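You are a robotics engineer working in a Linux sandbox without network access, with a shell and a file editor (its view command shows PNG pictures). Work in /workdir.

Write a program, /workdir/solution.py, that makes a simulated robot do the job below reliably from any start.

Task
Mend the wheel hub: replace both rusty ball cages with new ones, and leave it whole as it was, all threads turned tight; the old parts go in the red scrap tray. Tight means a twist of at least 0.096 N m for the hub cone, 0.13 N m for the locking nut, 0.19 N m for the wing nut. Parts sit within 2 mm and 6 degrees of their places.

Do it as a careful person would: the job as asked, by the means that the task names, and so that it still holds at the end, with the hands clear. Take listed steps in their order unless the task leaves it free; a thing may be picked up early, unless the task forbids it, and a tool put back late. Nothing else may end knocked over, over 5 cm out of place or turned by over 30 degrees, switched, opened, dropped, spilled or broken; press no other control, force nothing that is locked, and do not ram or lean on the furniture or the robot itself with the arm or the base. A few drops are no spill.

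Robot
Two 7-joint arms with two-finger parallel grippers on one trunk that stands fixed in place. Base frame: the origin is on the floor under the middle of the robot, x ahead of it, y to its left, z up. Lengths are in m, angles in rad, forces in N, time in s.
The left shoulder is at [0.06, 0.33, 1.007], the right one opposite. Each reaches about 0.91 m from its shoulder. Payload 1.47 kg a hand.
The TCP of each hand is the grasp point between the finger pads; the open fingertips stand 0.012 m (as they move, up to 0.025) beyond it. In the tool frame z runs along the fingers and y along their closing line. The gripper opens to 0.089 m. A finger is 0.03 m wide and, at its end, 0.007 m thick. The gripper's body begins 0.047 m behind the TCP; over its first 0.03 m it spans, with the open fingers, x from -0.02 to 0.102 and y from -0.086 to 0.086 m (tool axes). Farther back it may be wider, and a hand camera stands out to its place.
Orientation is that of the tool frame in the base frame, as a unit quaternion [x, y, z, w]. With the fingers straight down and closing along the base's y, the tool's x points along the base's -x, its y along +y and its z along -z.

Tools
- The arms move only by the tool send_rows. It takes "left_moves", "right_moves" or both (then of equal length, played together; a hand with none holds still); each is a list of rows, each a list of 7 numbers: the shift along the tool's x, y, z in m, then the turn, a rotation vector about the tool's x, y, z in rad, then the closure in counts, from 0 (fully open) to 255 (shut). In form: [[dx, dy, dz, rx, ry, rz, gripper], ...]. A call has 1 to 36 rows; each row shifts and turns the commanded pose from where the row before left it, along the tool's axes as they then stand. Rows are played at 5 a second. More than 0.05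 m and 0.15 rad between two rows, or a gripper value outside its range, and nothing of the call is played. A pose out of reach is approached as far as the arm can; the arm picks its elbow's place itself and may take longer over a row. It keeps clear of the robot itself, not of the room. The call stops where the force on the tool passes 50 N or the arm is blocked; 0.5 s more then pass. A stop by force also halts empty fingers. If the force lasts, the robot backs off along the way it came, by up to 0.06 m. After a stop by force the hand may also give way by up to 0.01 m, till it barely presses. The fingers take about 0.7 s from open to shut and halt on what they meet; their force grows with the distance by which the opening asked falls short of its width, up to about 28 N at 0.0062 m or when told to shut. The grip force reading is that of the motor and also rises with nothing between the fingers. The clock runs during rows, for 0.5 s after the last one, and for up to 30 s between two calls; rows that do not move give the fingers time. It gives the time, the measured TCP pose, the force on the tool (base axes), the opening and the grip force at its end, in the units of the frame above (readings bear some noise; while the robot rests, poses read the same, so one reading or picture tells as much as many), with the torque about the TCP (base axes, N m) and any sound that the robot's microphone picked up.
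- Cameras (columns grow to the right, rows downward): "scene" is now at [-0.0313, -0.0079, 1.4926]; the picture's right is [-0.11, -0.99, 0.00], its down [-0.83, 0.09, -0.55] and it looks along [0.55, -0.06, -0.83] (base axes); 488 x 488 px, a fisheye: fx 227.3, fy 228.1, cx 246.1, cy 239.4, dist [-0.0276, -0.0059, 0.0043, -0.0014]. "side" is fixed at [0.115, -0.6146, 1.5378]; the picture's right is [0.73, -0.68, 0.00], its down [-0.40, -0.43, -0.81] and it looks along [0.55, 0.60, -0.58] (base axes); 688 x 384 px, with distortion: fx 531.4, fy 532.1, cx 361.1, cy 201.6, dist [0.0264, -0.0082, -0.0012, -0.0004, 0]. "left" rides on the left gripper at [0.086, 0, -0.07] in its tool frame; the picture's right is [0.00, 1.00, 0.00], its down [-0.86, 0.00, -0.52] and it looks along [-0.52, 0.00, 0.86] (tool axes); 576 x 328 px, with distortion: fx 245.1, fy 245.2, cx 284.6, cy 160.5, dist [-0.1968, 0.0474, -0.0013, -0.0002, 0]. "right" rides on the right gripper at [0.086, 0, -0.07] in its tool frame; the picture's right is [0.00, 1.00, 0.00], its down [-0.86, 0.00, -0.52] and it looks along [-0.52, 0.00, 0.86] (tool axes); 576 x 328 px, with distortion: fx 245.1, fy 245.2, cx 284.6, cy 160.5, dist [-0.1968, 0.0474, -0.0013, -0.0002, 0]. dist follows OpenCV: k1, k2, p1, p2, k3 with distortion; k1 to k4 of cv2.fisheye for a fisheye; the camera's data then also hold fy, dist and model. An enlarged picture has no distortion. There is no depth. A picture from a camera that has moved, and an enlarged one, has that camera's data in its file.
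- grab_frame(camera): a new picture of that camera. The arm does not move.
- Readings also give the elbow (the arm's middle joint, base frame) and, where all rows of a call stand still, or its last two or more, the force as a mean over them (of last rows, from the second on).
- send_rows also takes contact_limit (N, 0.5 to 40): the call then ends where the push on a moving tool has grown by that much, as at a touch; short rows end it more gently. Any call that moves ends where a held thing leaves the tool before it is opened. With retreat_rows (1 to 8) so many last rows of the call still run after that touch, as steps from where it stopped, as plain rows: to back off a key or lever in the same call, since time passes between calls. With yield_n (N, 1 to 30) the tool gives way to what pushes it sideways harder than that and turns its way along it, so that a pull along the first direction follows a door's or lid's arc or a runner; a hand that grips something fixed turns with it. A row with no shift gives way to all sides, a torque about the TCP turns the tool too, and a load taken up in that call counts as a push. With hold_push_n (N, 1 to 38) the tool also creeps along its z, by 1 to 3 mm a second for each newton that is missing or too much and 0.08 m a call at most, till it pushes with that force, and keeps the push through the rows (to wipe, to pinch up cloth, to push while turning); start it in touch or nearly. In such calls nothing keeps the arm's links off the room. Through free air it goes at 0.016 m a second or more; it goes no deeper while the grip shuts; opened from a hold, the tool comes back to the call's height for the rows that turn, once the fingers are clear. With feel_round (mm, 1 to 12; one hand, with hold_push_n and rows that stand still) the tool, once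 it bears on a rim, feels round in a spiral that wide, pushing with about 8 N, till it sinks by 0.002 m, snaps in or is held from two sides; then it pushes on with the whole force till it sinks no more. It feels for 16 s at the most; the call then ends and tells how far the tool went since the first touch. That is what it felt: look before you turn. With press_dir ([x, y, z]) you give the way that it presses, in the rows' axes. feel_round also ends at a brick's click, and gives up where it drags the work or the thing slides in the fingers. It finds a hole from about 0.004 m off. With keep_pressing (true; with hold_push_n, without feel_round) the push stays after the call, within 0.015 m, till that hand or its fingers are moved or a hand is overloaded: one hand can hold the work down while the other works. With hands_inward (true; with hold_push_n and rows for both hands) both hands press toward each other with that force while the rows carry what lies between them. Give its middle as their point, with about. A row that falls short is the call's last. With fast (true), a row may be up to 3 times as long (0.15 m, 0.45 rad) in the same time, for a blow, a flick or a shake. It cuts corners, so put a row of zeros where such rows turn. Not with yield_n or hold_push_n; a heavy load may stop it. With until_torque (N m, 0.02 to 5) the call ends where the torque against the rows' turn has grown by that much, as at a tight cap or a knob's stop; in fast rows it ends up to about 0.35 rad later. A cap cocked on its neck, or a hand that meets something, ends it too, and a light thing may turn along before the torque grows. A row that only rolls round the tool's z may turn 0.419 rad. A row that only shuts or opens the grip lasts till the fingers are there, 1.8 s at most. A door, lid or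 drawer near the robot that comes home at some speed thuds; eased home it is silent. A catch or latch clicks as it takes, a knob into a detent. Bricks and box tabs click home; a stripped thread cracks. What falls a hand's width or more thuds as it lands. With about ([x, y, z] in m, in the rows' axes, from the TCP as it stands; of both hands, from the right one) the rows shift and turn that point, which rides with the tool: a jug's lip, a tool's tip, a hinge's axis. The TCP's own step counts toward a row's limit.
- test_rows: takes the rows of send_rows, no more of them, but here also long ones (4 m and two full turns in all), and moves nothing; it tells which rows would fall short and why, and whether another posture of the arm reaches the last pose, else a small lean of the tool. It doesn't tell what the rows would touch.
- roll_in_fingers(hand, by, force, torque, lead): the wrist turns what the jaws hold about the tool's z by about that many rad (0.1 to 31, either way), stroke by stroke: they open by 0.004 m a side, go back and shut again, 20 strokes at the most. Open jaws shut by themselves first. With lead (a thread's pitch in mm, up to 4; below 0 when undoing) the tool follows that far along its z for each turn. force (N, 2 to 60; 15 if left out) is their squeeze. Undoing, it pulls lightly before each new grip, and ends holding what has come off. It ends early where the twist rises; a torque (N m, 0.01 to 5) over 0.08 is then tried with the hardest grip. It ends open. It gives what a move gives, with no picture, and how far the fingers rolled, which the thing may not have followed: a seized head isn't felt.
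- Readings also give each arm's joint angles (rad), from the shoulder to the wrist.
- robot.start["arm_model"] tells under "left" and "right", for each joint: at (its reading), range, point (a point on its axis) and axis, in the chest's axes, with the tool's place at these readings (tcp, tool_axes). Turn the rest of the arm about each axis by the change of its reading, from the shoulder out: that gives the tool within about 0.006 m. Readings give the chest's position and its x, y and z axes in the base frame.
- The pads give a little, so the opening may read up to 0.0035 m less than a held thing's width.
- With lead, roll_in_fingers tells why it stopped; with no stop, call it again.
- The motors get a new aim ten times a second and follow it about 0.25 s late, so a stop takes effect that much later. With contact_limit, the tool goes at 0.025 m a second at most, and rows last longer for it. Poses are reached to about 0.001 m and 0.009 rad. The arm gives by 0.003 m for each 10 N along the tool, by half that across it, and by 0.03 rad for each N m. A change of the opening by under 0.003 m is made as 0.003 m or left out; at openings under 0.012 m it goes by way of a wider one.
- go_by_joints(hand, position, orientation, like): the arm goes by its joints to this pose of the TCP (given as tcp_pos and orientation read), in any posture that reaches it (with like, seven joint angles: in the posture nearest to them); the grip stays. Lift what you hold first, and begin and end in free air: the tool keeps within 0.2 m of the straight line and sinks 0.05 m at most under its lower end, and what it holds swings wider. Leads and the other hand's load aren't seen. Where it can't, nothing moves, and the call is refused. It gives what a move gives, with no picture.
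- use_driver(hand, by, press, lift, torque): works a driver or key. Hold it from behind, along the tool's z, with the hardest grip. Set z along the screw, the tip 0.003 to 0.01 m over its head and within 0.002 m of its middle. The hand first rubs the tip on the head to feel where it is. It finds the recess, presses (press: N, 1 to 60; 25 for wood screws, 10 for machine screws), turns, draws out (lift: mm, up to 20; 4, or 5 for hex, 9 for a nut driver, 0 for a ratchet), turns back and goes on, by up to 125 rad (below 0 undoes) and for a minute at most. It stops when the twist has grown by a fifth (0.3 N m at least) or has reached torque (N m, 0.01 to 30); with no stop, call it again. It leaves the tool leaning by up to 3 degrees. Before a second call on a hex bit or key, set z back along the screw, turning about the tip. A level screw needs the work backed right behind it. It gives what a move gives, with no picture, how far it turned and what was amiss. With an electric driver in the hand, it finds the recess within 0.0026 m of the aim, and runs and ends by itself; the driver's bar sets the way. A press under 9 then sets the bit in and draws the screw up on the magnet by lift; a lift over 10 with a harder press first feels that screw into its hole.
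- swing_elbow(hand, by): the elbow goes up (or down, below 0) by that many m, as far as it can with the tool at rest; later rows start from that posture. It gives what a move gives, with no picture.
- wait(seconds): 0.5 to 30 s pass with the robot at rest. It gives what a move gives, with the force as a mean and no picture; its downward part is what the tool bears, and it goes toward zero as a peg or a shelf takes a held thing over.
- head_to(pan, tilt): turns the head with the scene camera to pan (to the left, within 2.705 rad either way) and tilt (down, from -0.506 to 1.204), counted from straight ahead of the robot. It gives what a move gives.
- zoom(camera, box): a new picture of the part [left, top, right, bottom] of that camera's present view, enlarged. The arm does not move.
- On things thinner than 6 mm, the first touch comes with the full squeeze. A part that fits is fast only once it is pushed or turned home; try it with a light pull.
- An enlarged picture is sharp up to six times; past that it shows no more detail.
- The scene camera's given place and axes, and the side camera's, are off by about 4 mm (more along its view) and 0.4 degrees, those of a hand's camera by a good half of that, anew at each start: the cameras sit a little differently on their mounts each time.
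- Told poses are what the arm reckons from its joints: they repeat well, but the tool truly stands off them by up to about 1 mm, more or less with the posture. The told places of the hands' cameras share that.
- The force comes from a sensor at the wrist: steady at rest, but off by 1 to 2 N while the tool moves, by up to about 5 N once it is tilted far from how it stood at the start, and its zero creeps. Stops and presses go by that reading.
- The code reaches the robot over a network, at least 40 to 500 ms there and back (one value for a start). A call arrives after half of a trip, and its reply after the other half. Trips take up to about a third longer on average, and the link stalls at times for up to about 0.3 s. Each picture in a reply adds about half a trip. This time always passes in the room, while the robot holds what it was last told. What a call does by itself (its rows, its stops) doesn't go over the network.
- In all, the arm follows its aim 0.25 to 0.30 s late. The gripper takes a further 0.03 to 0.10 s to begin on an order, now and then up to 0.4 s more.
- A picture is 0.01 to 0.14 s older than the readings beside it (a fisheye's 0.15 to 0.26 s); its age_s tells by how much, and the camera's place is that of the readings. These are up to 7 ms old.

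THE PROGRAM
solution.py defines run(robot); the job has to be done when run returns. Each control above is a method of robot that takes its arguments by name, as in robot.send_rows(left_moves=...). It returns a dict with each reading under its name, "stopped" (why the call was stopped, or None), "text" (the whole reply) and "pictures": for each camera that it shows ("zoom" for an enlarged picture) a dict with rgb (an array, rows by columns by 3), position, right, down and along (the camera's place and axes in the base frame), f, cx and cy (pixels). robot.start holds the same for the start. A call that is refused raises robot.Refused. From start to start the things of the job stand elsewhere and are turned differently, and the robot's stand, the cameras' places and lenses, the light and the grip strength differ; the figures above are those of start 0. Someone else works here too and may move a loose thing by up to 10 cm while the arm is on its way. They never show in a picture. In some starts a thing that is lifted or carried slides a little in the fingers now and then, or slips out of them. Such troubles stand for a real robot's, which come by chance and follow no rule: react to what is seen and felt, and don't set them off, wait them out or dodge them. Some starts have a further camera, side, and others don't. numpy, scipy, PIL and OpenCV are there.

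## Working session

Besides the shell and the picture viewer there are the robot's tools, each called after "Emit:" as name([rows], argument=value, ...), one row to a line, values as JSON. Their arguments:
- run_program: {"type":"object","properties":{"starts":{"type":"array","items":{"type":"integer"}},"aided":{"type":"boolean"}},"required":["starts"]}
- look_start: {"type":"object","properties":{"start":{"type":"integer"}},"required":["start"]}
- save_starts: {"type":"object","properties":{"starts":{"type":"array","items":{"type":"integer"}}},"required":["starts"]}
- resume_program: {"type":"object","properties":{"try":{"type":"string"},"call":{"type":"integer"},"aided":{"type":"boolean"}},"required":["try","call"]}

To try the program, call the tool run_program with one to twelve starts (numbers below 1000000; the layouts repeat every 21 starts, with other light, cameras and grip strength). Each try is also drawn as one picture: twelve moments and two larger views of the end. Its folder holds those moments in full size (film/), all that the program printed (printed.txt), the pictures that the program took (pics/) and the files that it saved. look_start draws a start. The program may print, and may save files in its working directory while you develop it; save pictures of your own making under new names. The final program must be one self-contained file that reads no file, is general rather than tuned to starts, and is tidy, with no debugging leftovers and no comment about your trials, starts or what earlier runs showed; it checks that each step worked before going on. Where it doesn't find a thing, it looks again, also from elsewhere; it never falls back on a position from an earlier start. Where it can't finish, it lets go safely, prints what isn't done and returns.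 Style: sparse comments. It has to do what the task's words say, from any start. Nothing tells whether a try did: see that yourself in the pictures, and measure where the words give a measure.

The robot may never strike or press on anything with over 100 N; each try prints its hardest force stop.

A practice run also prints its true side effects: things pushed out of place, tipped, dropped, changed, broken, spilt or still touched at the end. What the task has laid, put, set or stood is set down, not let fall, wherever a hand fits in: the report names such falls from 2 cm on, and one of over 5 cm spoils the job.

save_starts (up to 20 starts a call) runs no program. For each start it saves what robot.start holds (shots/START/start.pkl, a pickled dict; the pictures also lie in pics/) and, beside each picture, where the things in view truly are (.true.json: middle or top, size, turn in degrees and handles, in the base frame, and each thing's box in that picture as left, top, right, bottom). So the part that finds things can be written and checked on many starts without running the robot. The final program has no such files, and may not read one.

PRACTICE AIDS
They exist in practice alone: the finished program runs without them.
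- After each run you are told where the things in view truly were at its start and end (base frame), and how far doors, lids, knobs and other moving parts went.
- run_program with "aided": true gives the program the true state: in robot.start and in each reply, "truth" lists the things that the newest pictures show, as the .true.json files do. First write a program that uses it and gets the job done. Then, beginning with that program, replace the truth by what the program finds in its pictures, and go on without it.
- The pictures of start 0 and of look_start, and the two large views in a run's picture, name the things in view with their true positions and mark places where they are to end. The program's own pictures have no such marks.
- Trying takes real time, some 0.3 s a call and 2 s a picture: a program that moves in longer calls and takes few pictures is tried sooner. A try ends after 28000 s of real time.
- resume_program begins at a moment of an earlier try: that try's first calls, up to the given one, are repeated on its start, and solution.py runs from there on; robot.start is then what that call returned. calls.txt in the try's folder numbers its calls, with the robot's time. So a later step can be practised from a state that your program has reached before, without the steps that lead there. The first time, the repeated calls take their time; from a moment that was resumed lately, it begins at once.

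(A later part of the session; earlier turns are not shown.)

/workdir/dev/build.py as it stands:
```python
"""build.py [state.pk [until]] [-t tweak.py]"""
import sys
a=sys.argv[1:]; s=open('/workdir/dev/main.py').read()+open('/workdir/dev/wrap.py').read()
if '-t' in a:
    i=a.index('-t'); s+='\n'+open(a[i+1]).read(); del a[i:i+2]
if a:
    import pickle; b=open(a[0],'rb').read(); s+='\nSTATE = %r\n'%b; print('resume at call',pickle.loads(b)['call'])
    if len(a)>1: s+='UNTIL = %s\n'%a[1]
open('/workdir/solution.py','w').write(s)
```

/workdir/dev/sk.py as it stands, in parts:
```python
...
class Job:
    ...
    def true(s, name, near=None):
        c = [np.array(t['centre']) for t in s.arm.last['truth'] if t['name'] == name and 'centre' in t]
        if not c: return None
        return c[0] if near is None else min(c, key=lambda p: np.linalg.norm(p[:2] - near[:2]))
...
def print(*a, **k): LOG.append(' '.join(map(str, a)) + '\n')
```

View /workdir/runs/023_start11/film.png

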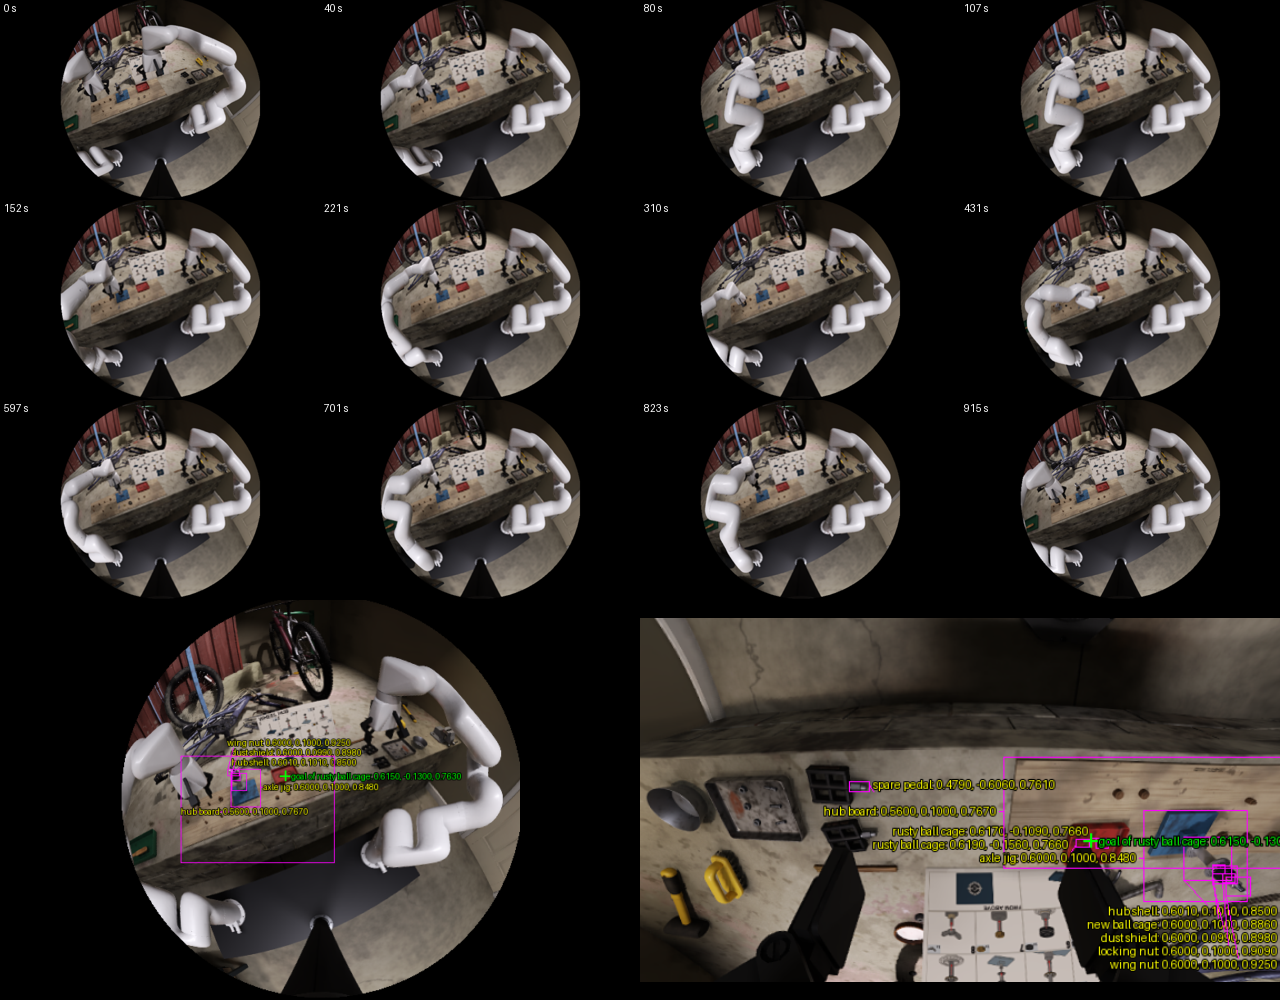

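```bash
cd /workdir && grep -v '^ *[0-9]* *\. ' runs/023_start11/log.txt | cut -c1-190 | head -230
```

```text
   0 === STEP 0 find the hub call 0 axle None None
   0 > find_hub wing nut
   5    picture 0 left
  14    picture 1 zoom
  14    match 0.57 [1.5 -1.2 154.0] yaw 1.6
  16    picture 2 zoom
  16    match 0.57 [-1.8 2.7 154.0] yaw 1.6
  18    picture 3 zoom
  18    match 0.70 [-5.4 -0.6 154.0] yaw 1.6
  21    picture 4 zoom
  21    match 0.61 [-2.7 -4.2 154.0] yaw 1.6
  21 < find_hub wing nut  place None undone 0.00 err [ 3.4 -0.4] true [('[-1.0 -1.0 166.6]', -90.0, 0)]
  21 === STEP 1 find the scrap tray call 14 axle [601. 101.] 0.7584000499999
  21 > find_tray 
  26    picture 5 left
  26 < find_tray   
  26 === STEP 2 find the new cages call 16 axle [601. 101.] 0.7584000499999
  26 > search new upper cage
  28    picture 6 zoom
  28    match 0.52 [-102.2 -211.1 12.0] yaw 0.0
  28 > confirm new upper cage
  30    picture 7 zoom
  30    match 0.66 [-102.2 -210.9 12.0] yaw 0.0
  30 < confirm new upper cage True place [-105.2 -209.1 12.0] undone 0.00 err None true [('[-106.0 -151.0 15.6]', -90.0, 0), ('[-106.0 -211.0 15.6]', -90.0, 0)]
  30 < search new upper cage  place [-105.2 -209.1 12.0] undone 0.00 err None true [('[-106.0 -151.0 15.6]', -90.0, 0), ('[-106.0 -211.0 15.6]', -90.0, 0)]
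  30 > search new lower cage
  33    picture 8 zoom
  33    match 0.41 [-102.8 -150.9 12.0] yaw 0.0
  33 > confirm new lower cage
  36    picture 9 zoom
  36    match 0.67 [-102.2 -150.9 12.0] yaw 0.0
  36 < confirm new lower cage True place [-105.2 -149.3 12.0] undone 0.00 err None true [('[-106.0 -151.0 15.6]', -90.0, 0), ('[-106.0 -211.0 15.6]', -90.0, 0)]
  36 < search new lower cage  place [-105.2 -149.3 12.0] undone 0.00 err None true [('[-106.0 -151.0 15.6]', -90.0, 0), ('[-106.0 -211.0 15.6]', -90.0, 0)]
  36 === STEP 3 take off the wing nut call 24 axle [601. 101.] 0.7584000499999
  36 > strip wing nut
  36 > free_spot 
  40    picture 10 zoom
  40    share bare_wood 1.000
  40 < free_spot  [0.4860393  0.16096206 0.75840005] 
  40 > take wing nut
  40 > reach 
  47 < reach  True 
  49 > grip wing nut
  50 < grip wing nut True place None undone 0.00 err [ 3.4 -0.4] true [('[-1.0 -1.0 166.6]', -90.0, 0)]
  50 > unscrew wing nut
  57 > grip wing nut
  58 < grip wing nut True place None undone 0.41 err [ 3.4 -0.4] true [('[-1.0 -1.0 166.6]', 43.0, 0)]
  64 > grip wing nut
  65 < grip wing nut True place None undone 0.91 err [ 3.4 -0.4] true [('[-0.8 -1.2 167.6]', -136.0, 0)]
  70 > grip wing nut
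  72 < grip wing nut True place None undone 1.41 err [ 3.4 -0.4] true [('[-0.8 -1.2 167.6]', 43.0, 0)]
  77 > grip wing nut
  78 < grip wing nut True place None undone 1.91 err [ 3.4 -0.4] true [('[-0.7 -1.2 168.6]', -136.0, 0)]
  84 > grip wing nut
  85 < grip wing nut True place None undone 2.41 err [ 3.4 -0.4] true [('[-0.8 -1.2 168.6]', 44.0, 0)]
  90 > grip wing nut
  92 < grip wing nut True place None undone 2.91 err [ 3.4 -0.4] true [('[-0.8 -1.2 169.6]', -136.0, 0)]
  97 > grip wing nut
  98 < grip wing nut True place None undone 3.41 err [ 3.4 -0.4] true [('[-0.8 -1.2 169.6]', 44.0, 0)]
 104 > grip wing nut
 105 < grip wing nut True place None undone 3.91 err [ 3.4 -0.4] true [('[-0.8 -1.2 170.6]', -135.0, 0)]
 110 > grip wing nut
 112 < grip wing nut True place None undone 4.41 err [ 3.4 -0.4] true [('[-0.8 -1.2 170.6]', 45.0, 0)]
 117 > grip wing nut
 118 < grip wing nut True place None undone 4.91 err [ 3.4 -0.4] true [('[-0.8 -1.2 171.6]', -135.0, 0)]
 124 > grip wing nut
 125 < grip wing nut True place None undone 5.41 err [ 3.4 -0.4] true [('[-0.8 -1.2 171.6]', 46.0, 0)]
 130 > grip wing nut
 132 < grip wing nut True place None undone 5.91 err [ 3.4 -0.4] true [('[-0.8 -1.2 172.6]', -134.0, 0)]
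 134 < unscrew wing nut  place None undone 6.41 err [ 3.4 -0.4] true [('[-0.8 -1.2 174.6]', 46.0, 1)]
 137    in hand wing nut [-0.4 -0.7 12.4] tilt 0
 137 < take wing nut True place None undone 6.41 err [ 3.4 -0.4] true [('[0.2 0.8 217.6]', 46.0, 0)]
 137 > set_down wing nut
 142 ** SLIDE wing nut [ 1.8 -1.   0.3] tilt 0 w 0.0188 at [-114.8 59.8 19.5]
 148    picture 11 zoom
 148    match 0.83 [-112.5 59.4 0.0] yaw 2.8
 148 < set_down wing nut  place [-115.3 59.2 0.0] undone 6.41 err [2.8 0.3] true [('[-115.8 58.8 11.6]', 158.0, 0)]
 148 < strip wing nut  place [-115.3 59.2 0.0] undone 6.41 err [2.8 0.3] true [('[-115.8 58.8 11.6]', 158.0, 0)]
 148 === STEP 4 take off the locking nut call 75 axle [600.8 101.2] 0.7584000499999
 148 > strip locking nut
 148 > free_spot 
 152    picture 12 zoom
 152    share bare_wood 1.000
 152 < free_spot  [0.48579899 0.10116266 0.75840005] 
 152 > take locking nut
 152 > reach 
 157 < reach  True 
 158 > grip locking nut
 159 < grip locking nut True place None undone 0.00 err None true [('[-0.8 -1.2 150.6]', -90.0, 0)]
 159 > unscrew locking nut
 168 > grip locking nut
 169 < grip locking nut True place None undone 0.83 err None true [('[-0.8 -1.2 151.6]', -144.0, 0)]
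 176 > grip locking nut
 177 < grip locking nut True place None undone 1.66 err None true [('[-0.8 -1.2 151.6]', 157.0, 0)]
 184 > grip locking nut
 185 < grip locking nut True place None undone 2.50 err None true [('[-0.8 -1.2 152.6]', 97.0, 0)]
 192 > grip locking nut
 193 < grip locking nut True place None undone 3.33 err None true [('[-0.8 -1.2 153.6]', 37.0, 0)]
 200 > grip locking nut
 202 < grip locking nut True place None undone 4.16 err None true [('[-0.8 -1.2 154.6]', -23.0, 0)]
 208 > grip locking nut
 210 < grip locking nut True place None undone 5.00 err None true [('[-0.8 -1.2 155.6]', -83.0, 0)]
 216 > grip locking nut
 218 < grip locking nut True place None undone 5.83 err None true [('[-0.8 -1.2 156.6]', -143.0, 0)]
 221 < unscrew locking nut  place None undone 6.66 err None true [('[-0.8 -1.2 158.6]', 157.0, 0)]
 224    in hand locking nut [-0.3 -1.3  3.8] tilt 0
 224 < take locking nut True place None undone 6.66 err None true [('[-0.8 -1.2 209.6]', 157.0, 0)]
 224 > set_down locking nut
 230 ** SLIDE locking nut [ 2.1  0.2 -0.3] tilt 0 w 0.0168 at [-115.4 -0.5 19.5]
 236    picture 13 zoom
 236    match 0.95 [-112.3 0.0 0.0] yaw 0.9
 236 < set_down locking nut  place [-114.5 0.4 0.0] undone 6.66 err [ 2.2 -0.1] true [('[-115.8 -0.2 4.6]', -158.0, 0)]
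 236 < strip locking nut  place [-114.5 0.4 0.0] undone 6.66 err [ 2.2 -0.1] true [('[-115.8 -0.2 4.6]', -158.0, 0)]
 236 === STEP 5 take off the dust shield call 110 axle [600.8 101.2] 0.7584000499999
 236 > strip dust shield
 236 > free_spot 
 239    picture 14 zoom
 239    share bare_wood 1.000
 239 < free_spot  [0.48579899 0.04116266 0.75840005] 
 239 > take dust shield
 239 > reach 
 245 < reach  True 
 245 > grip dust shield
 246 < grip dust shield True place None undone 0.00 err None true [('[-0.8 -1.2 139.6]', -89.0, 1)]
 250    in hand dust shield [-1.4 -1.4  7.2] tilt 1
 250 < take dust shield True place None undone 0.00 err None true [('[-1.8 -2.2 212.6]', -89.0, 1)]
 250 > set_down dust shield
 259    picture 15 zoom
 259    match 0.96 [-112.4 -60.2 0.0] yaw 0.0
 259 < set_down dust shield  place [-114.8 -59.6 0.0] undone 0.00 err [2.5 0. ] true [('[-115.8 -60.2 6.6]', -98.0, 0)]
 259 < strip dust shield  place [-114.8 -59.6 0.0] undone 0.00 err [2.5 0. ] true [('[-115.8 -60.2 6.6]', -98.0, 0)]
 259 === STEP 6 take off the hub cone call 121 axle [600.8 101.2] 0.7584000499999
 259 > strip hub cone
 259 > free_spot 
 263    picture 16 zoom
 263    share bare_wood 1.000
 263 < free_spot  [0.56579899 0.30116266 0.75840005] 
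 263 > take hub cone
 263 > reach 
 270 < reach  True 
 270 > grip hub cone
 271 < grip hub cone True place None undone 0.00 err None true []
 271 > unscrew hub cone
 279 > grip hub cone
 280 < grip hub cone True place None undone 0.83 err None true []
 287 > grip hub cone
 288 < grip hub cone True place None undone 1.66 err None true []
 295 > grip hub cone
 296 < grip hub cone True place None undone 2.50 err None true []
 300 < unscrew hub cone  place None undone 3.33 err None true []
 303 < take hub cone True place None undone 3.33 err None true []
 303 > set_down hub cone
 316    picture 17 zoom
 316    match 0.94 [-32.5 200.5 0.0] yaw 0.3
 316 < set_down hub cone  place [-35.1 200.5 0.0] undone 3.33 err [ 2.5 -0.8] true [('[-35.8 198.8 7.6]', 107.0, 0)]
 316 < strip hub cone  place [-35.1 200.5 0.0] undone 3.33 err [ 2.5 -0.8] true [('[-35.8 198.8 7.6]', 107.0, 0)]
 316 === STEP 7 take off the upper rusty cage call 143 axle [600.8 101.2] 0.7584000499999
 316 > strip upper rusty cage
 316 > take upper rusty cage
 328 > grip upper rusty cage
 329 < grip upper rusty cage True place None undone 0.00 err None true [('[-0.8 -2.2 127.6]', -91.0, 1)]
 334    in hand upper rusty cage [-0.4 -1.6  3.9] tilt 2
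 334 < take upper rusty cage True place None undone 0.00 err None true [('[-0.8 -2.2 208.6]', -91.0, 2)]
 334 > scrap upper rusty cage
 336    picture 18 left
 336    share red 0.955
 337 > find_tray 
 338    picture 19 left
 339    picture 20 left
 339 < find_tray   
 344    picture 21 left
 344    share red 1.000
 352 < scrap upper rusty cage  place None undone 0.00 err None true [('[18.2 -257.2 7.6]', -107.0, 0)]
 352 > count_scrap 
 352 > find_tray 
 358    picture 22 left
 358 < find_tray   
 358    picture 23 zoom
 358    match 0.92 [22.0 -256.5 4.0] yaw 0.0
 358    match 0.16 [-22.0 -176.0 4.0] yaw 0.0
 358 < count_scrap  1 
 358 < strip upper rusty cage  place None undone 0.00 err None true [('[18.2 -257.2 7.6]', -107.0, 0)]
 358 === STEP 8 take off the hub shell call 163 axle [600.8 101.2] 0.7584000499999
 358 > strip hub shell
 358 > free_spot 
 362    picture 24 zoom
 362    share bare_wood 1.000
 362 < free_spot  [0.56579899 0.38116266 0.75840005] 
 362 > take hub shell
 362 > reach 
 369 < reach  True 
 374 > grip hub shell
 376 < grip hub shell True place None undone 0.00 err None true [('[-0.8 -0.2 91.6]', -90.0, 0)]
 382    in hand hub shell [ 0.  -0.2 36.8] tilt 2
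 382 < take hub shell True place None undone 0.00 err None true [('[-2.8 1.8 241.6]', -90.0, 2)]
 382 > set_down hub shell
 394    picture 25 zoom
 394    match 0.90 [-28.6 281.0 0.0] yaw 0.0
 394 < set_down hub shell  place [-32.4 278.4 0.0] undone 0.00 err [4.6 0.7] true [('[-31.8 278.8 36.6]', -59.0, 0)]
 394 < strip hub shell  place [-32.4 278.4 0.0] undone 0.00 err [4.6 0.7] true [('[-31.8 278.8 36.6]', -59.0, 0)]
 394 === STEP 9 take off the lower rusty cage call 178 axle [600.8 101.2] 0.7584000499999
 394 > strip lower rusty cage
 394 > take lower rusty cage
 394 > reach 
 401 < reach  True 
 401 > grip lower rusty cage
 402 < grip lower rusty cage True place None undone 0.00 err None true [('[18.2 -257.2 7.6]', -107.0, 0)]
 409 < take lower rusty cage True place None undone 0.00 err None true [('[18.2 -257.2 7.6]', -107.0, 0)]
 409 > scrap lower rusty cage
 412    picture 26 left
 412    share red 0.991
 417    in hand lower rusty cage [-0.2 -1.7  4.1] tilt 18
 418 < scrap lower rusty cage  place None undone 0.00 err None true [('[16.2 -210.2 7.6]', -102.0, 0), ('[18.2 -257.2 7.6]', -107.0, 0)]
 418 > count_scrap 
 418 > find_tray 
 421    picture 27 left
 421 < find_tray   
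 421    picture 28 zoom
 421    match 0.92 [20.5 -209.5 4.0] yaw 0.0
 421    match 0.92 [22.5 -256.5 4.0] yaw 0.0
 421 < count_scrap  2 
 421 < strip lower rusty cage  place None undone 0.00 err None true [('[16.2 -210.2 7.6]', -102.0, 0), ('[18.2 -257.2 7.6]', -107.0, 0)]
 421 === STEP 10 fit the new lower cage call 189 axle [600.8 101.2] 0.7584000499999
 421 > fit new lower cage
 421 > pick new lower cage
 421 > confirm new lower cage
 425    picture 29 zoom
 425    match 0.65 [-102.6 -150.9 12.0] yaw 0.0
 425 < confirm new lower cage True place [-105.3 -149.9 12.0] undone 0.00 err None true [('[-105.8 -151.2 15.6]', -90.0, 0), ('[-105.8 -211.2 15.6]', -90.0, 0)]
 425 > reach 
```

```bash
cd /workdir && sed -n 18,75p runs/023_start12/log.txt | cut -c1-170
```

```text
  21    picture 4 zoom
  21    match 0.46 [5.4 -5.7 154.0] yaw 1.6
  21 < find_hub wing nut  place None undone 0.00 err [3.8 2.4] true [('[0.4 1.2 167.2]', -90.0, 0)]
  21 === STEP 1 find the scrap tray call 14 axle [699.6 148.8] 0.7578001000025001
  21 > find_tray 
  24      . 20  [-25.7 -117.2 204.7] yaw -0.08 w88.9 F [-0.1, 0.1, 0.3] Tz 0.0 
  24    picture 5 left
  24 < find_tray   
  24 === STEP 2 find the new cages call 16 axle [699.6 148.8] 0.7578001000025001
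  24 > search new upper cage
  26      . 5  [-132.4 -52.3 204.8] yaw -0.22 w88.9 F [0.0, 0.1, 0.1] Tz 0.0 
  26    picture 6 zoom
  26    match 0.41 [-103.7 -149.3 12.0] yaw 0.0
  26 > confirm new upper cage
  29      . 9  [-228.9 -84.3 55.7] yaw -0.20 w50.0 F [-0.1, -0.1, 0.2] Tz 0.0 
  29    picture 7 zoom
  29    match 0.52 [-100.1 -153.3 12.0] yaw 0.0
  31      . 3  [-274.4 -170.5 56.5] yaw -0.21 w50.0 F [0.2, 0.7, -0.2] Tz 0.01 
  31    picture 8 zoom
  31    match 0.55 [-99.9 -150.7 12.0] yaw 0.0
  31 < confirm new upper cage True place [-104.1 -152.2 12.0] undone 0.00 err None true [('[-104.6 -148.8 16.2]', -90.0, 0), ('[-104.6 -208.8 16.2]', -90.0, 0)]
  31 < search new upper cage  place [-104.1 -152.2 12.0] undone 0.00 err None true [('[-104.6 -148.8 16.2]', -90.0, 0), ('[-104.6 -208.8 16.2]', -90.0, 0)]
  31 > search new lower cage
  34      . 8  [-246.9 -310.3 204.9] yaw -0.16 w88.9 F [-0.1, 0.1, -0.1] Tz 0.01 
  34    picture 9 zoom
  34    match 0.12 [-104.1 -207.4 12.0] yaw 0.0
  36      . 3  [-204.6 -345.7 204.9] yaw -0.17 w88.9 F [0.0, -0.1, -0.1] Tz 0.0 
  36    picture 10 zoom
  36    match 0.06 [-174.6 -240.2 12.0] yaw 0.0
  37      . 6  [-203.8 -345.8 205.2] yaw -0.09 w88.9 F [0.0, 0.1, -0.2] Tz 0.01 
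  37    picture 11 zoom
  37    match 0.16 [93.2 -270.2 12.0] yaw 0.0
  38      . 8  [-203.8 -345.8 205.1] yaw 0.08 w88.9 F [0.0, -0.1, -0.3] Tz 0.0 
  38    picture 12 zoom
  38    match 0.00 [-174.6 -100.2 12.0] yaw 0.0
  40      . 12  [-203.8 -345.7 205.1] yaw -0.36 w88.9 F [0.1, 0.1, -0.2] Tz 0.0 
  40    picture 13 zoom
  40    match 0.09 [-133.2 -424.6 12.0] yaw 0.0
  41      . 12  [-203.8 -345.8 205.1] yaw 0.13 w88.9 F [-0.1, 0.1, -0.3] Tz 0.0 
  41    picture 14 zoom
  41    match 0.00 [-80.2 -100.2 12.0] yaw 0.0
  42      . 12  [-203.8 -345.8 205.1] yaw -0.27 w88.9 F [-0.1, 0.0, -0.2] Tz 0.01 
  42    picture 15 zoom
  42    match 0.18 [93.2 -272.8 12.0] yaw 0.0
  43      . 17  [-203.8 -345.8 205.1] yaw 0.38 w88.9 F [0.0, 0.0, -0.2] Tz 0.01 
  43    picture 16 zoom
  43    match 0.00 [-174.6 69.8 12.0] yaw 0.0
  45      . 6  [-203.8 -345.8 205.1] yaw 0.38 w88.9 F [0.0, 0.0, -0.3] Tz 0.0 
  45    picture 17 zoom
  45    match 0.00 [-80.2 69.8 12.0] yaw 0.0
  46      . 8  [-203.8 -345.7 205.1] yaw 0.68 w88.9 F [0.0, 0.0, -0.2] Tz 0.01 
  46    picture 18 zoom
  46    match 0.00 [-174.6 239.8 12.0] yaw 0.0
  47      . 6  [-203.8 -345.8 205.1] yaw 0.64 w88.9 F [0.0, 0.0, -0.2] Tz 0.01 
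  47    picture 19 zoom
  47    match 0.00 [-80.2 239.8 12.0] yaw 0.0
  48      . 25  [-203.8 -345.8 205.1] yaw 2.58 w88.9 F [0.0, 0.0, -0.2] Tz 0.01 
  48    picture 20 zoom
```

```bash
cd /workdir && python - <<'EOF'
import pickle,numpy as np
from scipy.spatial.transform import Rotation as Rot
for st in ('023_start12','023_start11'):
  for i in range(0,10):
    p=pickle.load(open(f'runs/{st}/p{i:03d}.pkl','rb'))
    R=Rot.from_quat(p['quat']); a=R.apply([0,1,0]); print(i,p['tcp'].round(3),'yaw %.2f'%np.arctan2(-a[0],a[1]),R.apply([0,0,1]).round(3))
EOF
sed -n 1,18p runs/023_start12/log.txt | cut -c1-150; tail -12 runs/023_start11/log.txt | cut -c1-170
```

```text
0 [0.692 0.154 1.016] yaw 0.13 [ 0.002 -0.002 -1.   ]
1 [0.697 0.152 0.988] yaw 0.13 [ 0.    -0.002 -1.   ]
2 [0.697 0.152 0.987] yaw 1.70 [-0.003 -0.    -1.   ]
3 [0.697 0.151 0.988] yaw -3.01 [ 0.  0. -1.]
4 [0.697 0.152 0.988] yaw -1.43 [-0.     0.003 -1.   ]
5 [0.674 0.032 0.988] yaw -1.62 [-0.001 -0.001 -1.   ]
6 [0.567 0.097 0.988] yaw -1.75 [-0.004 -0.001 -1.   ]
7 [0.471 0.065 0.838] yaw -1.75 [-0.003 -0.005 -1.   ]
8 [ 0.425 -0.022  0.839] yaw -1.74 [-0.    -0.003 -1.   ]
9 [ 0.453 -0.161  0.988] yaw -1.70 [-0.004 -0.001 -1.   ]
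0 [0.606 0.1   1.003] yaw 0.00 [-0.     0.002 -1.   ]
1 [0.603 0.102 0.989] yaw 0.00 [ 0.002  0.    -1.   ]
2 [0.603 0.102 0.988] yaw 1.57 [ 0.001  0.001 -1.   ]
3 [0.603 0.102 0.988] yaw -3.13 [ 0.004  0.    -1.   ]
4 [0.603 0.101 0.988] yaw -1.57 [ 0.004 -0.001 -1.   ]
5 [ 0.571 -0.042  0.989] yaw -0.21 [ 0.  0. -1.]
6 [ 0.511 -0.12   0.988] yaw -0.36 [-0.002  0.    -1.   ]
7 [ 0.498 -0.11   0.84 ] yaw -0.44 [ 0.001 -0.004 -1.   ]
8 [ 0.468 -0.096  0.988] yaw -0.39 [-0.001 -0.004 -1.   ]
9 [ 0.499 -0.05   0.84 ] yaw -0.37 [-0.001 -0.004 -1.   ]
   0 === STEP 0 find the hub call 0 axle None None
   0 > find_hub wing nut
   6      . 10  [0.0 0.0 225.4] yaw 0.13 w88.9 F [0.0, 0.0, 0.3] Tz 0.0 
   6    picture 0 left
   8      . 3  [-0.3 0.0 194.1] yaw 0.13 w0.0 F [0.0, 0.0, 0.1] Tz 0.01 
  12      . 31 contact=2.5 [-0.1 -0.4 175.4] yaw 0.13 w0.0 F [-0.1, 0.1, 0.6] Tz 0.0 stopped in row 21 (left hand): the force on the tool changed by a
  14      . 1  [-0.2 -0.4 206.0] yaw 0.13 w0.0 F [-0.1, -0.1, 0.5] Tz 0.0 
  15      . 2  [0.1 0.6 205.3] yaw 0.13 w88.9 F [-0.1, 0.0, -0.1] Tz 0.0 
  15    picture 1 zoom
  15    match 0.52 [7.2 0.9 154.0] yaw 1.6
  17      . 5  [0.1 0.9 204.4] yaw 1.70 w88.9 F [-0.4, -0.2, -0.4] Tz 0.01 
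  17    picture 2 zoom
  17    match 0.54 [0.3 0.6 154.0] yaw 1.6
  19      . 5  [0.2 -0.1 204.9] yaw 3.27 w88.9 F [0.3, 0.1, -0.1] Tz 0.0 
  19    picture 3 zoom
  19    match 0.68 [-0.3 -5.4 154.0] yaw 1.6
  21      . 5  [0.1 0.3 205.2] yaw 4.84 w88.9 F [0.0, 0.2, 0.1] Tz 0.01 
  21    picture 4 zoom
 902      . 1  [0.2 -0.0 154.3] yaw 3.89 w18.8 F [-3.2, 2.2, 0.2] Tz 0.25 
 903      . 1  [0.3 0.1 154.3] yaw 3.84 w18.8 F [-0.3, 0.6, -0.3] Tz 0.29 
 904      . 1  [0.4 0.1 154.3] yaw 3.82 w18.8 F [-0.2, 0.6, -0.3] Tz 0.28 
 905      . 1  [0.4 0.0 154.3] yaw 3.79 w18.8 F [0.1, 0.2, -0.4] Tz 0.31 
 906      . 1  [0.4 0.0 154.3] yaw 3.77 w18.8 F [0.0, 0.6, -0.5] Tz 0.33 
 906      . 1  [0.2 0.0 154.2] yaw 3.74 w18.8 F [-0.8, -0.9, -0.5] Tz 0.32 
 907      . 1  [0.2 -0.0 154.2] yaw 3.72 w18.8 F [-1.3, -1.5, -0.2] Tz 0.33 
 908      . 1  [0.4 0.1 154.2] yaw 3.69 w18.8 F [-1.5, -1.6, -0.4] Tz 0.37 
 910      . 3  [0.4 0.6 204.2] yaw 3.69 w32.0 F [0.0, 0.6, -0.8] Tz -0.02 
 910 < tighten wing nut  place None undone -0.00 err [2.8 0.3] true [('[-0.8 -1.2 166.6]', 56.0, 0)]
 910 < fit wing nut  place None undone -0.00 err [2.8 0.3] true [('[-0.8 -1.2 166.6]', 56.0, 0)]
 915      . 22  [-199.7 100.7 279.0] yaw 0.20 w46.0 F [0.2, 0.9, -0.3] Tz -0.02 
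```

View /workdir/runs/023_start12/film.png

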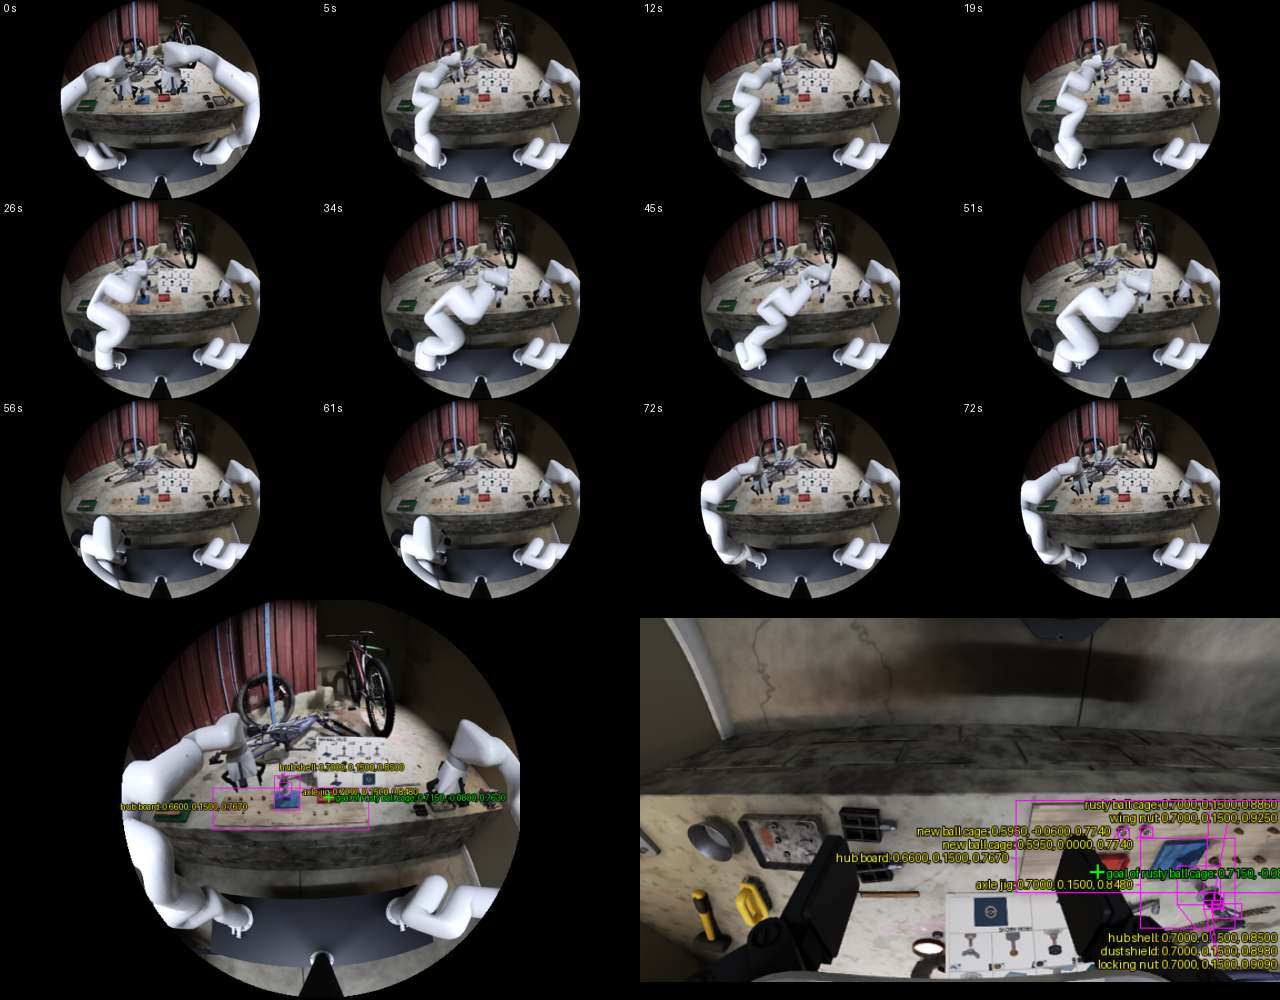

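```bash
cd /workdir && cat > dev/tw1.py <<'EOF'
def TWEAK(dev):
    f = dev.send_rows
    def g(**k):
        print(np.array(k['left_moves']).round(3).tolist()); print(dev.last['left_joint angles'], dev.last['left_elbow'])
        t = dev.r.test_rows(left_moves=k['left_moves']); print(t['text'][:900])
        r = f(**k); print('\n'.join(l for l in r['text'].split('\n') if not l.startswith(('truth', 'right', 'chest')))[:1500]); raise SystemError
    dev.send_rows = g
EOF
python dev/build.py runs/023_start12/state01.pk 2 -t dev/tw1.py
```

```text
resume at call 14
```

Emit:
resume_program(try="023_start12", call=14, aided=true)

```text
start 12: the program ran to its end; ended at 24 s after 2 calls; force stops 0; side effects: none; picture: runs/024_start12/film.png
truly, at the start (base frame, m): new ball cage middle [0.595, 0.0, 0.774], turned -90.0 degrees; hub shell middle [0.7, 0.15, 0.85], turned -90.0 degrees; new ball cage middle [0.595, -0.06, 0.774], turned -90.0 degrees; dust shield middle [0.7, 0.15, 0.898], turned -90.0 degrees; locking nut middle [0.7, 0.15, 0.909], turned -90.0 degrees; wing nut middle [0.7, 0.15, 0.925], turned -90.0 degrees; red scrap tray top [0.715, -0.08, 0.763], turned -90.0 degrees; hub board middle [0.66, 0.15, 0.767], turned -90.0 degrees; axle jig middle [0.7, 0.15, 0.848], turned -90.0 degrees
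truly, at the end (base frame, m): new ball cage middle [0.595, 0.0, 0.774], turned -90.0 degrees; hub shell middle [0.7, 0.15, 0.85], turned -90.0 degrees; new ball cage middle [0.595, -0.06, 0.774], turned -90.0 degrees; dust shield middle [0.7, 0.15, 0.898], turned -90.0 degrees; locking nut middle [0.7, 0.15, 0.909], turned -90.0 degrees; wing nut middle [0.7, 0.15, 0.925], turned -90.0 degrees; rusty ball cage middle [0.7, 0.15, 0.886], turned -90.0 degrees; red scrap tray top [0.715, -0.08, 0.763], turned -90.0 degrees; axle jig middle [0.7, 0.15, 0.848], turned -90.0 degrees; red scrap tray middle [0.715, -0.08, 0.771], turned -90.0 degrees; hub board middle [0.66, 0.15, 0.767], turned -90.0 degrees; box spanner middle [0.928, 0.102, 0.767], turned -72.0 degrees; pliers handle middle [0.924, 0.01, 0.755], turned to -0.0 degrees (shut -6.0, open 32.0); pliers middle [0.916, 0.006, 0.755], turned -90.0 degrees; leaflet middle [0.891, -0.235, 0.883], turned -90.0 degrees
truly, parts that move: pliers handle turns from -6 (shut) to 32 (open) degrees: -0 at the start, -0 to -0 on the way, -0 at the end
0, 0.044, 0.0], [-0.03, -0.004, -0.0, -0.0, 0.0, 0.044, 0.0], [-0.0, 0.0, -0.0, -0.0, 0.0, 0.391, 0.0], [-0.0, 0.0, -0.0, -0.0, 0.0, 0.391, 0.0], [0.0, 0.0, -0.0, 0.0, 0.0, 0.391, 0.0], [0.0, 0.0, -0.0, 0.0, 0.0, 0.391, 0.0], [0.0, 0.0, -0.0, 0.0, 0.0, 0.391, 0.0], [0.0, 0.0, -0.0, 0.0, 0.0, 0.391, 0.0], [0.0, -0.0, -0.0, 0.0, -0.0, 0.391, 0.0], [0.0, -0.0, -0.0, 0.0, -0.0, 0.391, 0.0], [0.0, -0.0, -0.0, 0.0, -0.0, 0.391, 0.0], [0.0, -0.0, -0.0, 0.0, -0.0, 0.391, 0.0], [-0.0, -0.0, -0.0, -0.0, -0.0, 0.391, 0.0], [-0.0, -0.0, -0.0, -0.0, -0.0, 0.391, 0.0], [-0.0, -0.0, -0.0, -0.0, -0.0, 0.0, 0.0], [-0.0, -0.0, -0.0, -0.0, -0.0, 0.0, 0.0]]
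[0.698, 0.934, -1.004, 0.867, 0.744, 1.628, 1.7] [0.282, 0.202, 1.159]
left hand would fall short: row 6, 7, 8, 9, 10, 11, 12, 13, 14, 15, 16, 17, 18, 19, 20 (row 6: the arm is stretched; short by 0.031 m and 0.052 rad; no clear posture reaches the last pose from here; it does with the tool turned by [-0.017, -0.262, 0.0] rad about the base axes)
time: 23.8
left_tcp_pos: [0.6745, 0.0319, 0.9869]
left_orientation: [0.724, 0.69, -0.001, 0.0]
left_ft_force: [0.1, -0.1, -0.2]
left_wrist_torque: [0.03, 0.01, 0.0]
left_gripper_width: 0.0889
left_grip_force: 0.0
left_joint angles: [0.6, 1.1, -0.846, 0.38, 0.752, 1.775, 1.838]
left_elbow: [0.3113, 0.2061, 1.1089]
left hand out of reach, approached as far as the arm can: row 6 (row 6: the arm is stretched; short by 0.031 m and 0.052 rad)
left joints allow a turn about the tool's z of: [5.061, -1.222]
head pan, tilt: [-0.049, 0.785]
e 569, in find_tray
    self.hover(place, bearing(place) + yaw, lean)
    ~~~~~~~~~~^^^^^^^^^^^^^^^^^^^^^^^^^^^^^^^^^^^
  File "solution.py", line 506, in hover
    self.travel(at(goal, self.board + CRUISE), yaw, lean)
    ~~~~~~~~~~~^^^^^^^^^^^^^^^^^^^^^^^^^^^^^^^^^^^^^^^^^^
  File "solution.py", line 442, in travel
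    arm.to(goal).run()
    ~~~~~~~~~~~~~~~~^^
  File "solution.py", line 349, in run
    self.reply = self.robot.send_rows(**{f'{self.hand}_moves': rows}, **options)
                 ~~~~~~~~~~~~~~~~~~~~^^^^^^^^^^^^^^^^^^^^^^^^^^^^^^^^^^^^^^^^^^^
  File "solution.py", line 1040, in g
    r = f(**k); print('\n'.join(l for l in r['text'].split('\n') if not l.startswith(('truth', 'right', 'chest')))[:1500]); raise SystemError
                                                                                                                            ^^^^^^^^^^^^^^^^^
SystemError


turns [] calls 15 pics 0 dy -4.6 -4.6 q7 1.84 1.84 time 24 real 3
```

```bash
cd /workdir && python - <<'EOF'
import json,glob,numpy as np,pickle
S=np.array([0.06,0.33])
for i in range(20):
    T={}
    for f in glob.glob(f'shots/{i}/pics/*.true.json'):
        d=json.load(open(f)); d=d if isinstance(d,list) else d.get('things',d)
        for t in d:
            if 'centre' in t: T.setdefault(t['name'],t)
    h=np.array(T['hub shell']['centre'][:2]); t=np.array(T['red scrap tray']['centre'][:2])
    st=pickle.load(open(f'shots/{i}/start.pkl','rb'))
    print(i,h,'%.3f'%np.linalg.norm(h-S),t,T['red scrap tray']['yaw'],'%.3f'%np.linalg.norm(t-S),'cage %.3f'%np.linalg.norm(h+[-.105,-.21]-S),st['chest position'],st['left_tcp_pos'],st['left_joint angles'][6])
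m=st['arm_model']['left']; P=np.array(m['point']); print(np.linalg.norm(np.diff(P,axis=0),axis=1), np.array(m['tcp'])-P[5])
EOF
```

```text
0 [0.65 0.15] 0.617 [ 0.653 -0.016] -19.0 0.687 cage 0.622 [-0.0002, -0.0, 1.0068] [0.3546, 0.1662, 1.1487] -2.384
1 [0.65 0.25] 0.595 [0.642 0.066] 98.0 0.639 cage 0.565 [0.0, -0.0002, 1.0071] [0.3582, 0.2924, 1.1342] -2.532Traceback (most recent call last):
  File "<stdin>", line 9, in <module>
KeyError: 'red scrap tray'
```

```bash
cd /workdir && python - <<'EOF'
import json,glob,numpy as np,pickle
S=np.array([0.06,0.33])
for i in range(20):
    T={}
    for f in glob.glob(f'shots/{i}/pics/*.true.json'):
        d=json.load(open(f)); d=d if isinstance(d,list) else d.get('things',d)
        for t in d:
            if 'centre' in t: T.setdefault(t['name'],t)
    h=np.array(T['hub shell']['centre'][:2]); tr=T.get('red scrap tray',dict(centre=[0,0],yaw=0)); t=np.array(tr['centre'][:2])
    st=pickle.load(open(f'shots/{i}/start.pkl','rb'))
    print(i,h,'%.3f'%np.linalg.norm(h-S),t,tr['yaw'],'%.3f'%np.linalg.norm(t-S),'cage %.3f'%np.linalg.norm(h+[-.105,-.21]-S),st['chest position'][2],st['left_tcp_pos'],st['left_joint angles'][6], st['right_tcp_pos'])
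m=st['arm_model']['left']; P=np.array(m['point']); print(np.linalg.norm(np.diff(P,axis=0),axis=1), np.array(m['tcp'])-P[5])
EOF
```

```text
0 [0.65 0.15] 0.617 [ 0.653 -0.016] -19.0 0.687 cage 0.622 1.0068 [0.3546, 0.1662, 1.1487] -2.384 [0.3853, -0.0687, 1.0987]
1 [0.65 0.25] 0.595 [0.642 0.066] 98.0 0.639 cage 0.565 1.0071 [0.3582, 0.2924, 1.1342] -2.532 [0.3853, -0.069, 1.1037]
2 [0.65 0.05] 0.653 [0 0] 0 0.335 cage 0.689 1.0069 [0.3562, 0.1632, 1.1827] -2.456 [0.3574, -0.1604, 1.1244]
3 [0.65 0.2 ] 0.604 [0 0] 0 0.335 cage 0.592 1.0072 [0.3172, 0.2293, 1.1639] -2.314 [0.3813, -0.0885, 1.1525]
4 [0.65 0.15] 0.617 [ 0.643 -0.076] 77.0 0.710 cage 0.622 1.0068 [0.3557, 0.1643, 1.1706] -2.494 [0.3748, -0.1134, 1.0911]
5 [0.6 0.1] 0.587 [ 0.615 -0.13 ] -90.0 0.721 cage 0.619 1.0068 [0.3353, 0.2023, 1.1842] -2.41 [0.3786, -0.1011, 1.1392]
6 [0.7  0.15] 0.665 [0 0] 0 0.335 cage 0.662 1.007 [0.3852, 0.2558, 1.0952] -2.339 [0.3709, -0.1266, 1.1778]
7 [0.65 0.15] 0.617 [0 0] 0 0.335 cage 0.622 1.0069 [0.3492, 0.177, 1.1617] -2.388 [0.3848, -0.0727, 1.1513]
8 [0.65 0.2 ] 0.604 [0 0] 0 0.335 cage 0.592 1.0072 [0.3019, 0.2491, 1.1792] -2.377 [0.3181, -0.0395, 1.1442]
9 [0.65 0.1 ] 0.633 [0 0] 0 0.335 cage 0.655 1.007 [0.415, 0.2045, 1.0901] -2.688 [0.3644, -0.1434, 1.1701]
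10 [0.7 0.1] 0.680 [0 0] 0 0.335 cage 0.693 1.007 [0.3632, 0.1485, 1.1062] -2.412 [0.3578, -0.1593, 1.094]
11 [0.6 0.1] 0.587 [0 0] 0 0.335 cage 0.619 1.0067 [0.3568, 0.1639, 1.1293] -2.423 [0.3546, -0.1654, 1.1322]
12 [0.7  0.15] 0.665 [0 0] 0 0.335 cage 0.662 1.007 [0.4192, 0.1952, 1.0894] -2.695 [0.3838, -0.0782, 1.1486]
13 [0.65 0.15] 0.617 [0 0] 0 0.335 cage 0.622 1.0072 [0.3413, 0.1914, 1.1548] -2.423 [0.3662, -0.1387, 1.1731]
14 [0.65 0.2 ] 0.604 [0 0] 0 0.335 cage 0.592 1.007 [0.4031, 0.2273, 1.0853] -2.628 [0.3772, -0.1064, 1.144]
15 [0.65 0.1 ] 0.633 [0 0] 0 0.335 cage 0.655 1.007 [0.4034, 0.2273, 1.1107] -2.368 [0.3572, -0.1608, 1.0929]
16 [0.7 0.1] 0.680 [0 0] 0 0.335 cage 0.693 1.0072 [0.3641, 0.1436, 1.1381] -2.51 [0.3739, -0.1162, 1.0997]
17 [0.65 0.1 ] 0.633 [ 0.665 -0.13 ] -90.0 0.760 cage 0.655 1.007 [0.3504, 0.1753, 1.1019] -2.314 [0.3708, -0.1247, 1.1052]
18 [0.7 0.1] 0.680 [0 0] 0 0.335 cage 0.693 1.0069 [0.3486, 0.1786, 1.1394] -2.325 [0.3589, -0.1562, 1.102]
19 [0.7 0.1] 0.680 [0 0] 0 0.335 cage 0.693 1.0071 [0.3511, 0.1734, 1.1413] -2.485 [0.354, -0.1661, 1.1064]
[0.         0.29301249 0.05249867 0.35116136 0.         0.12323149] [ 0.0602 -0.0462 -0.2468]
```

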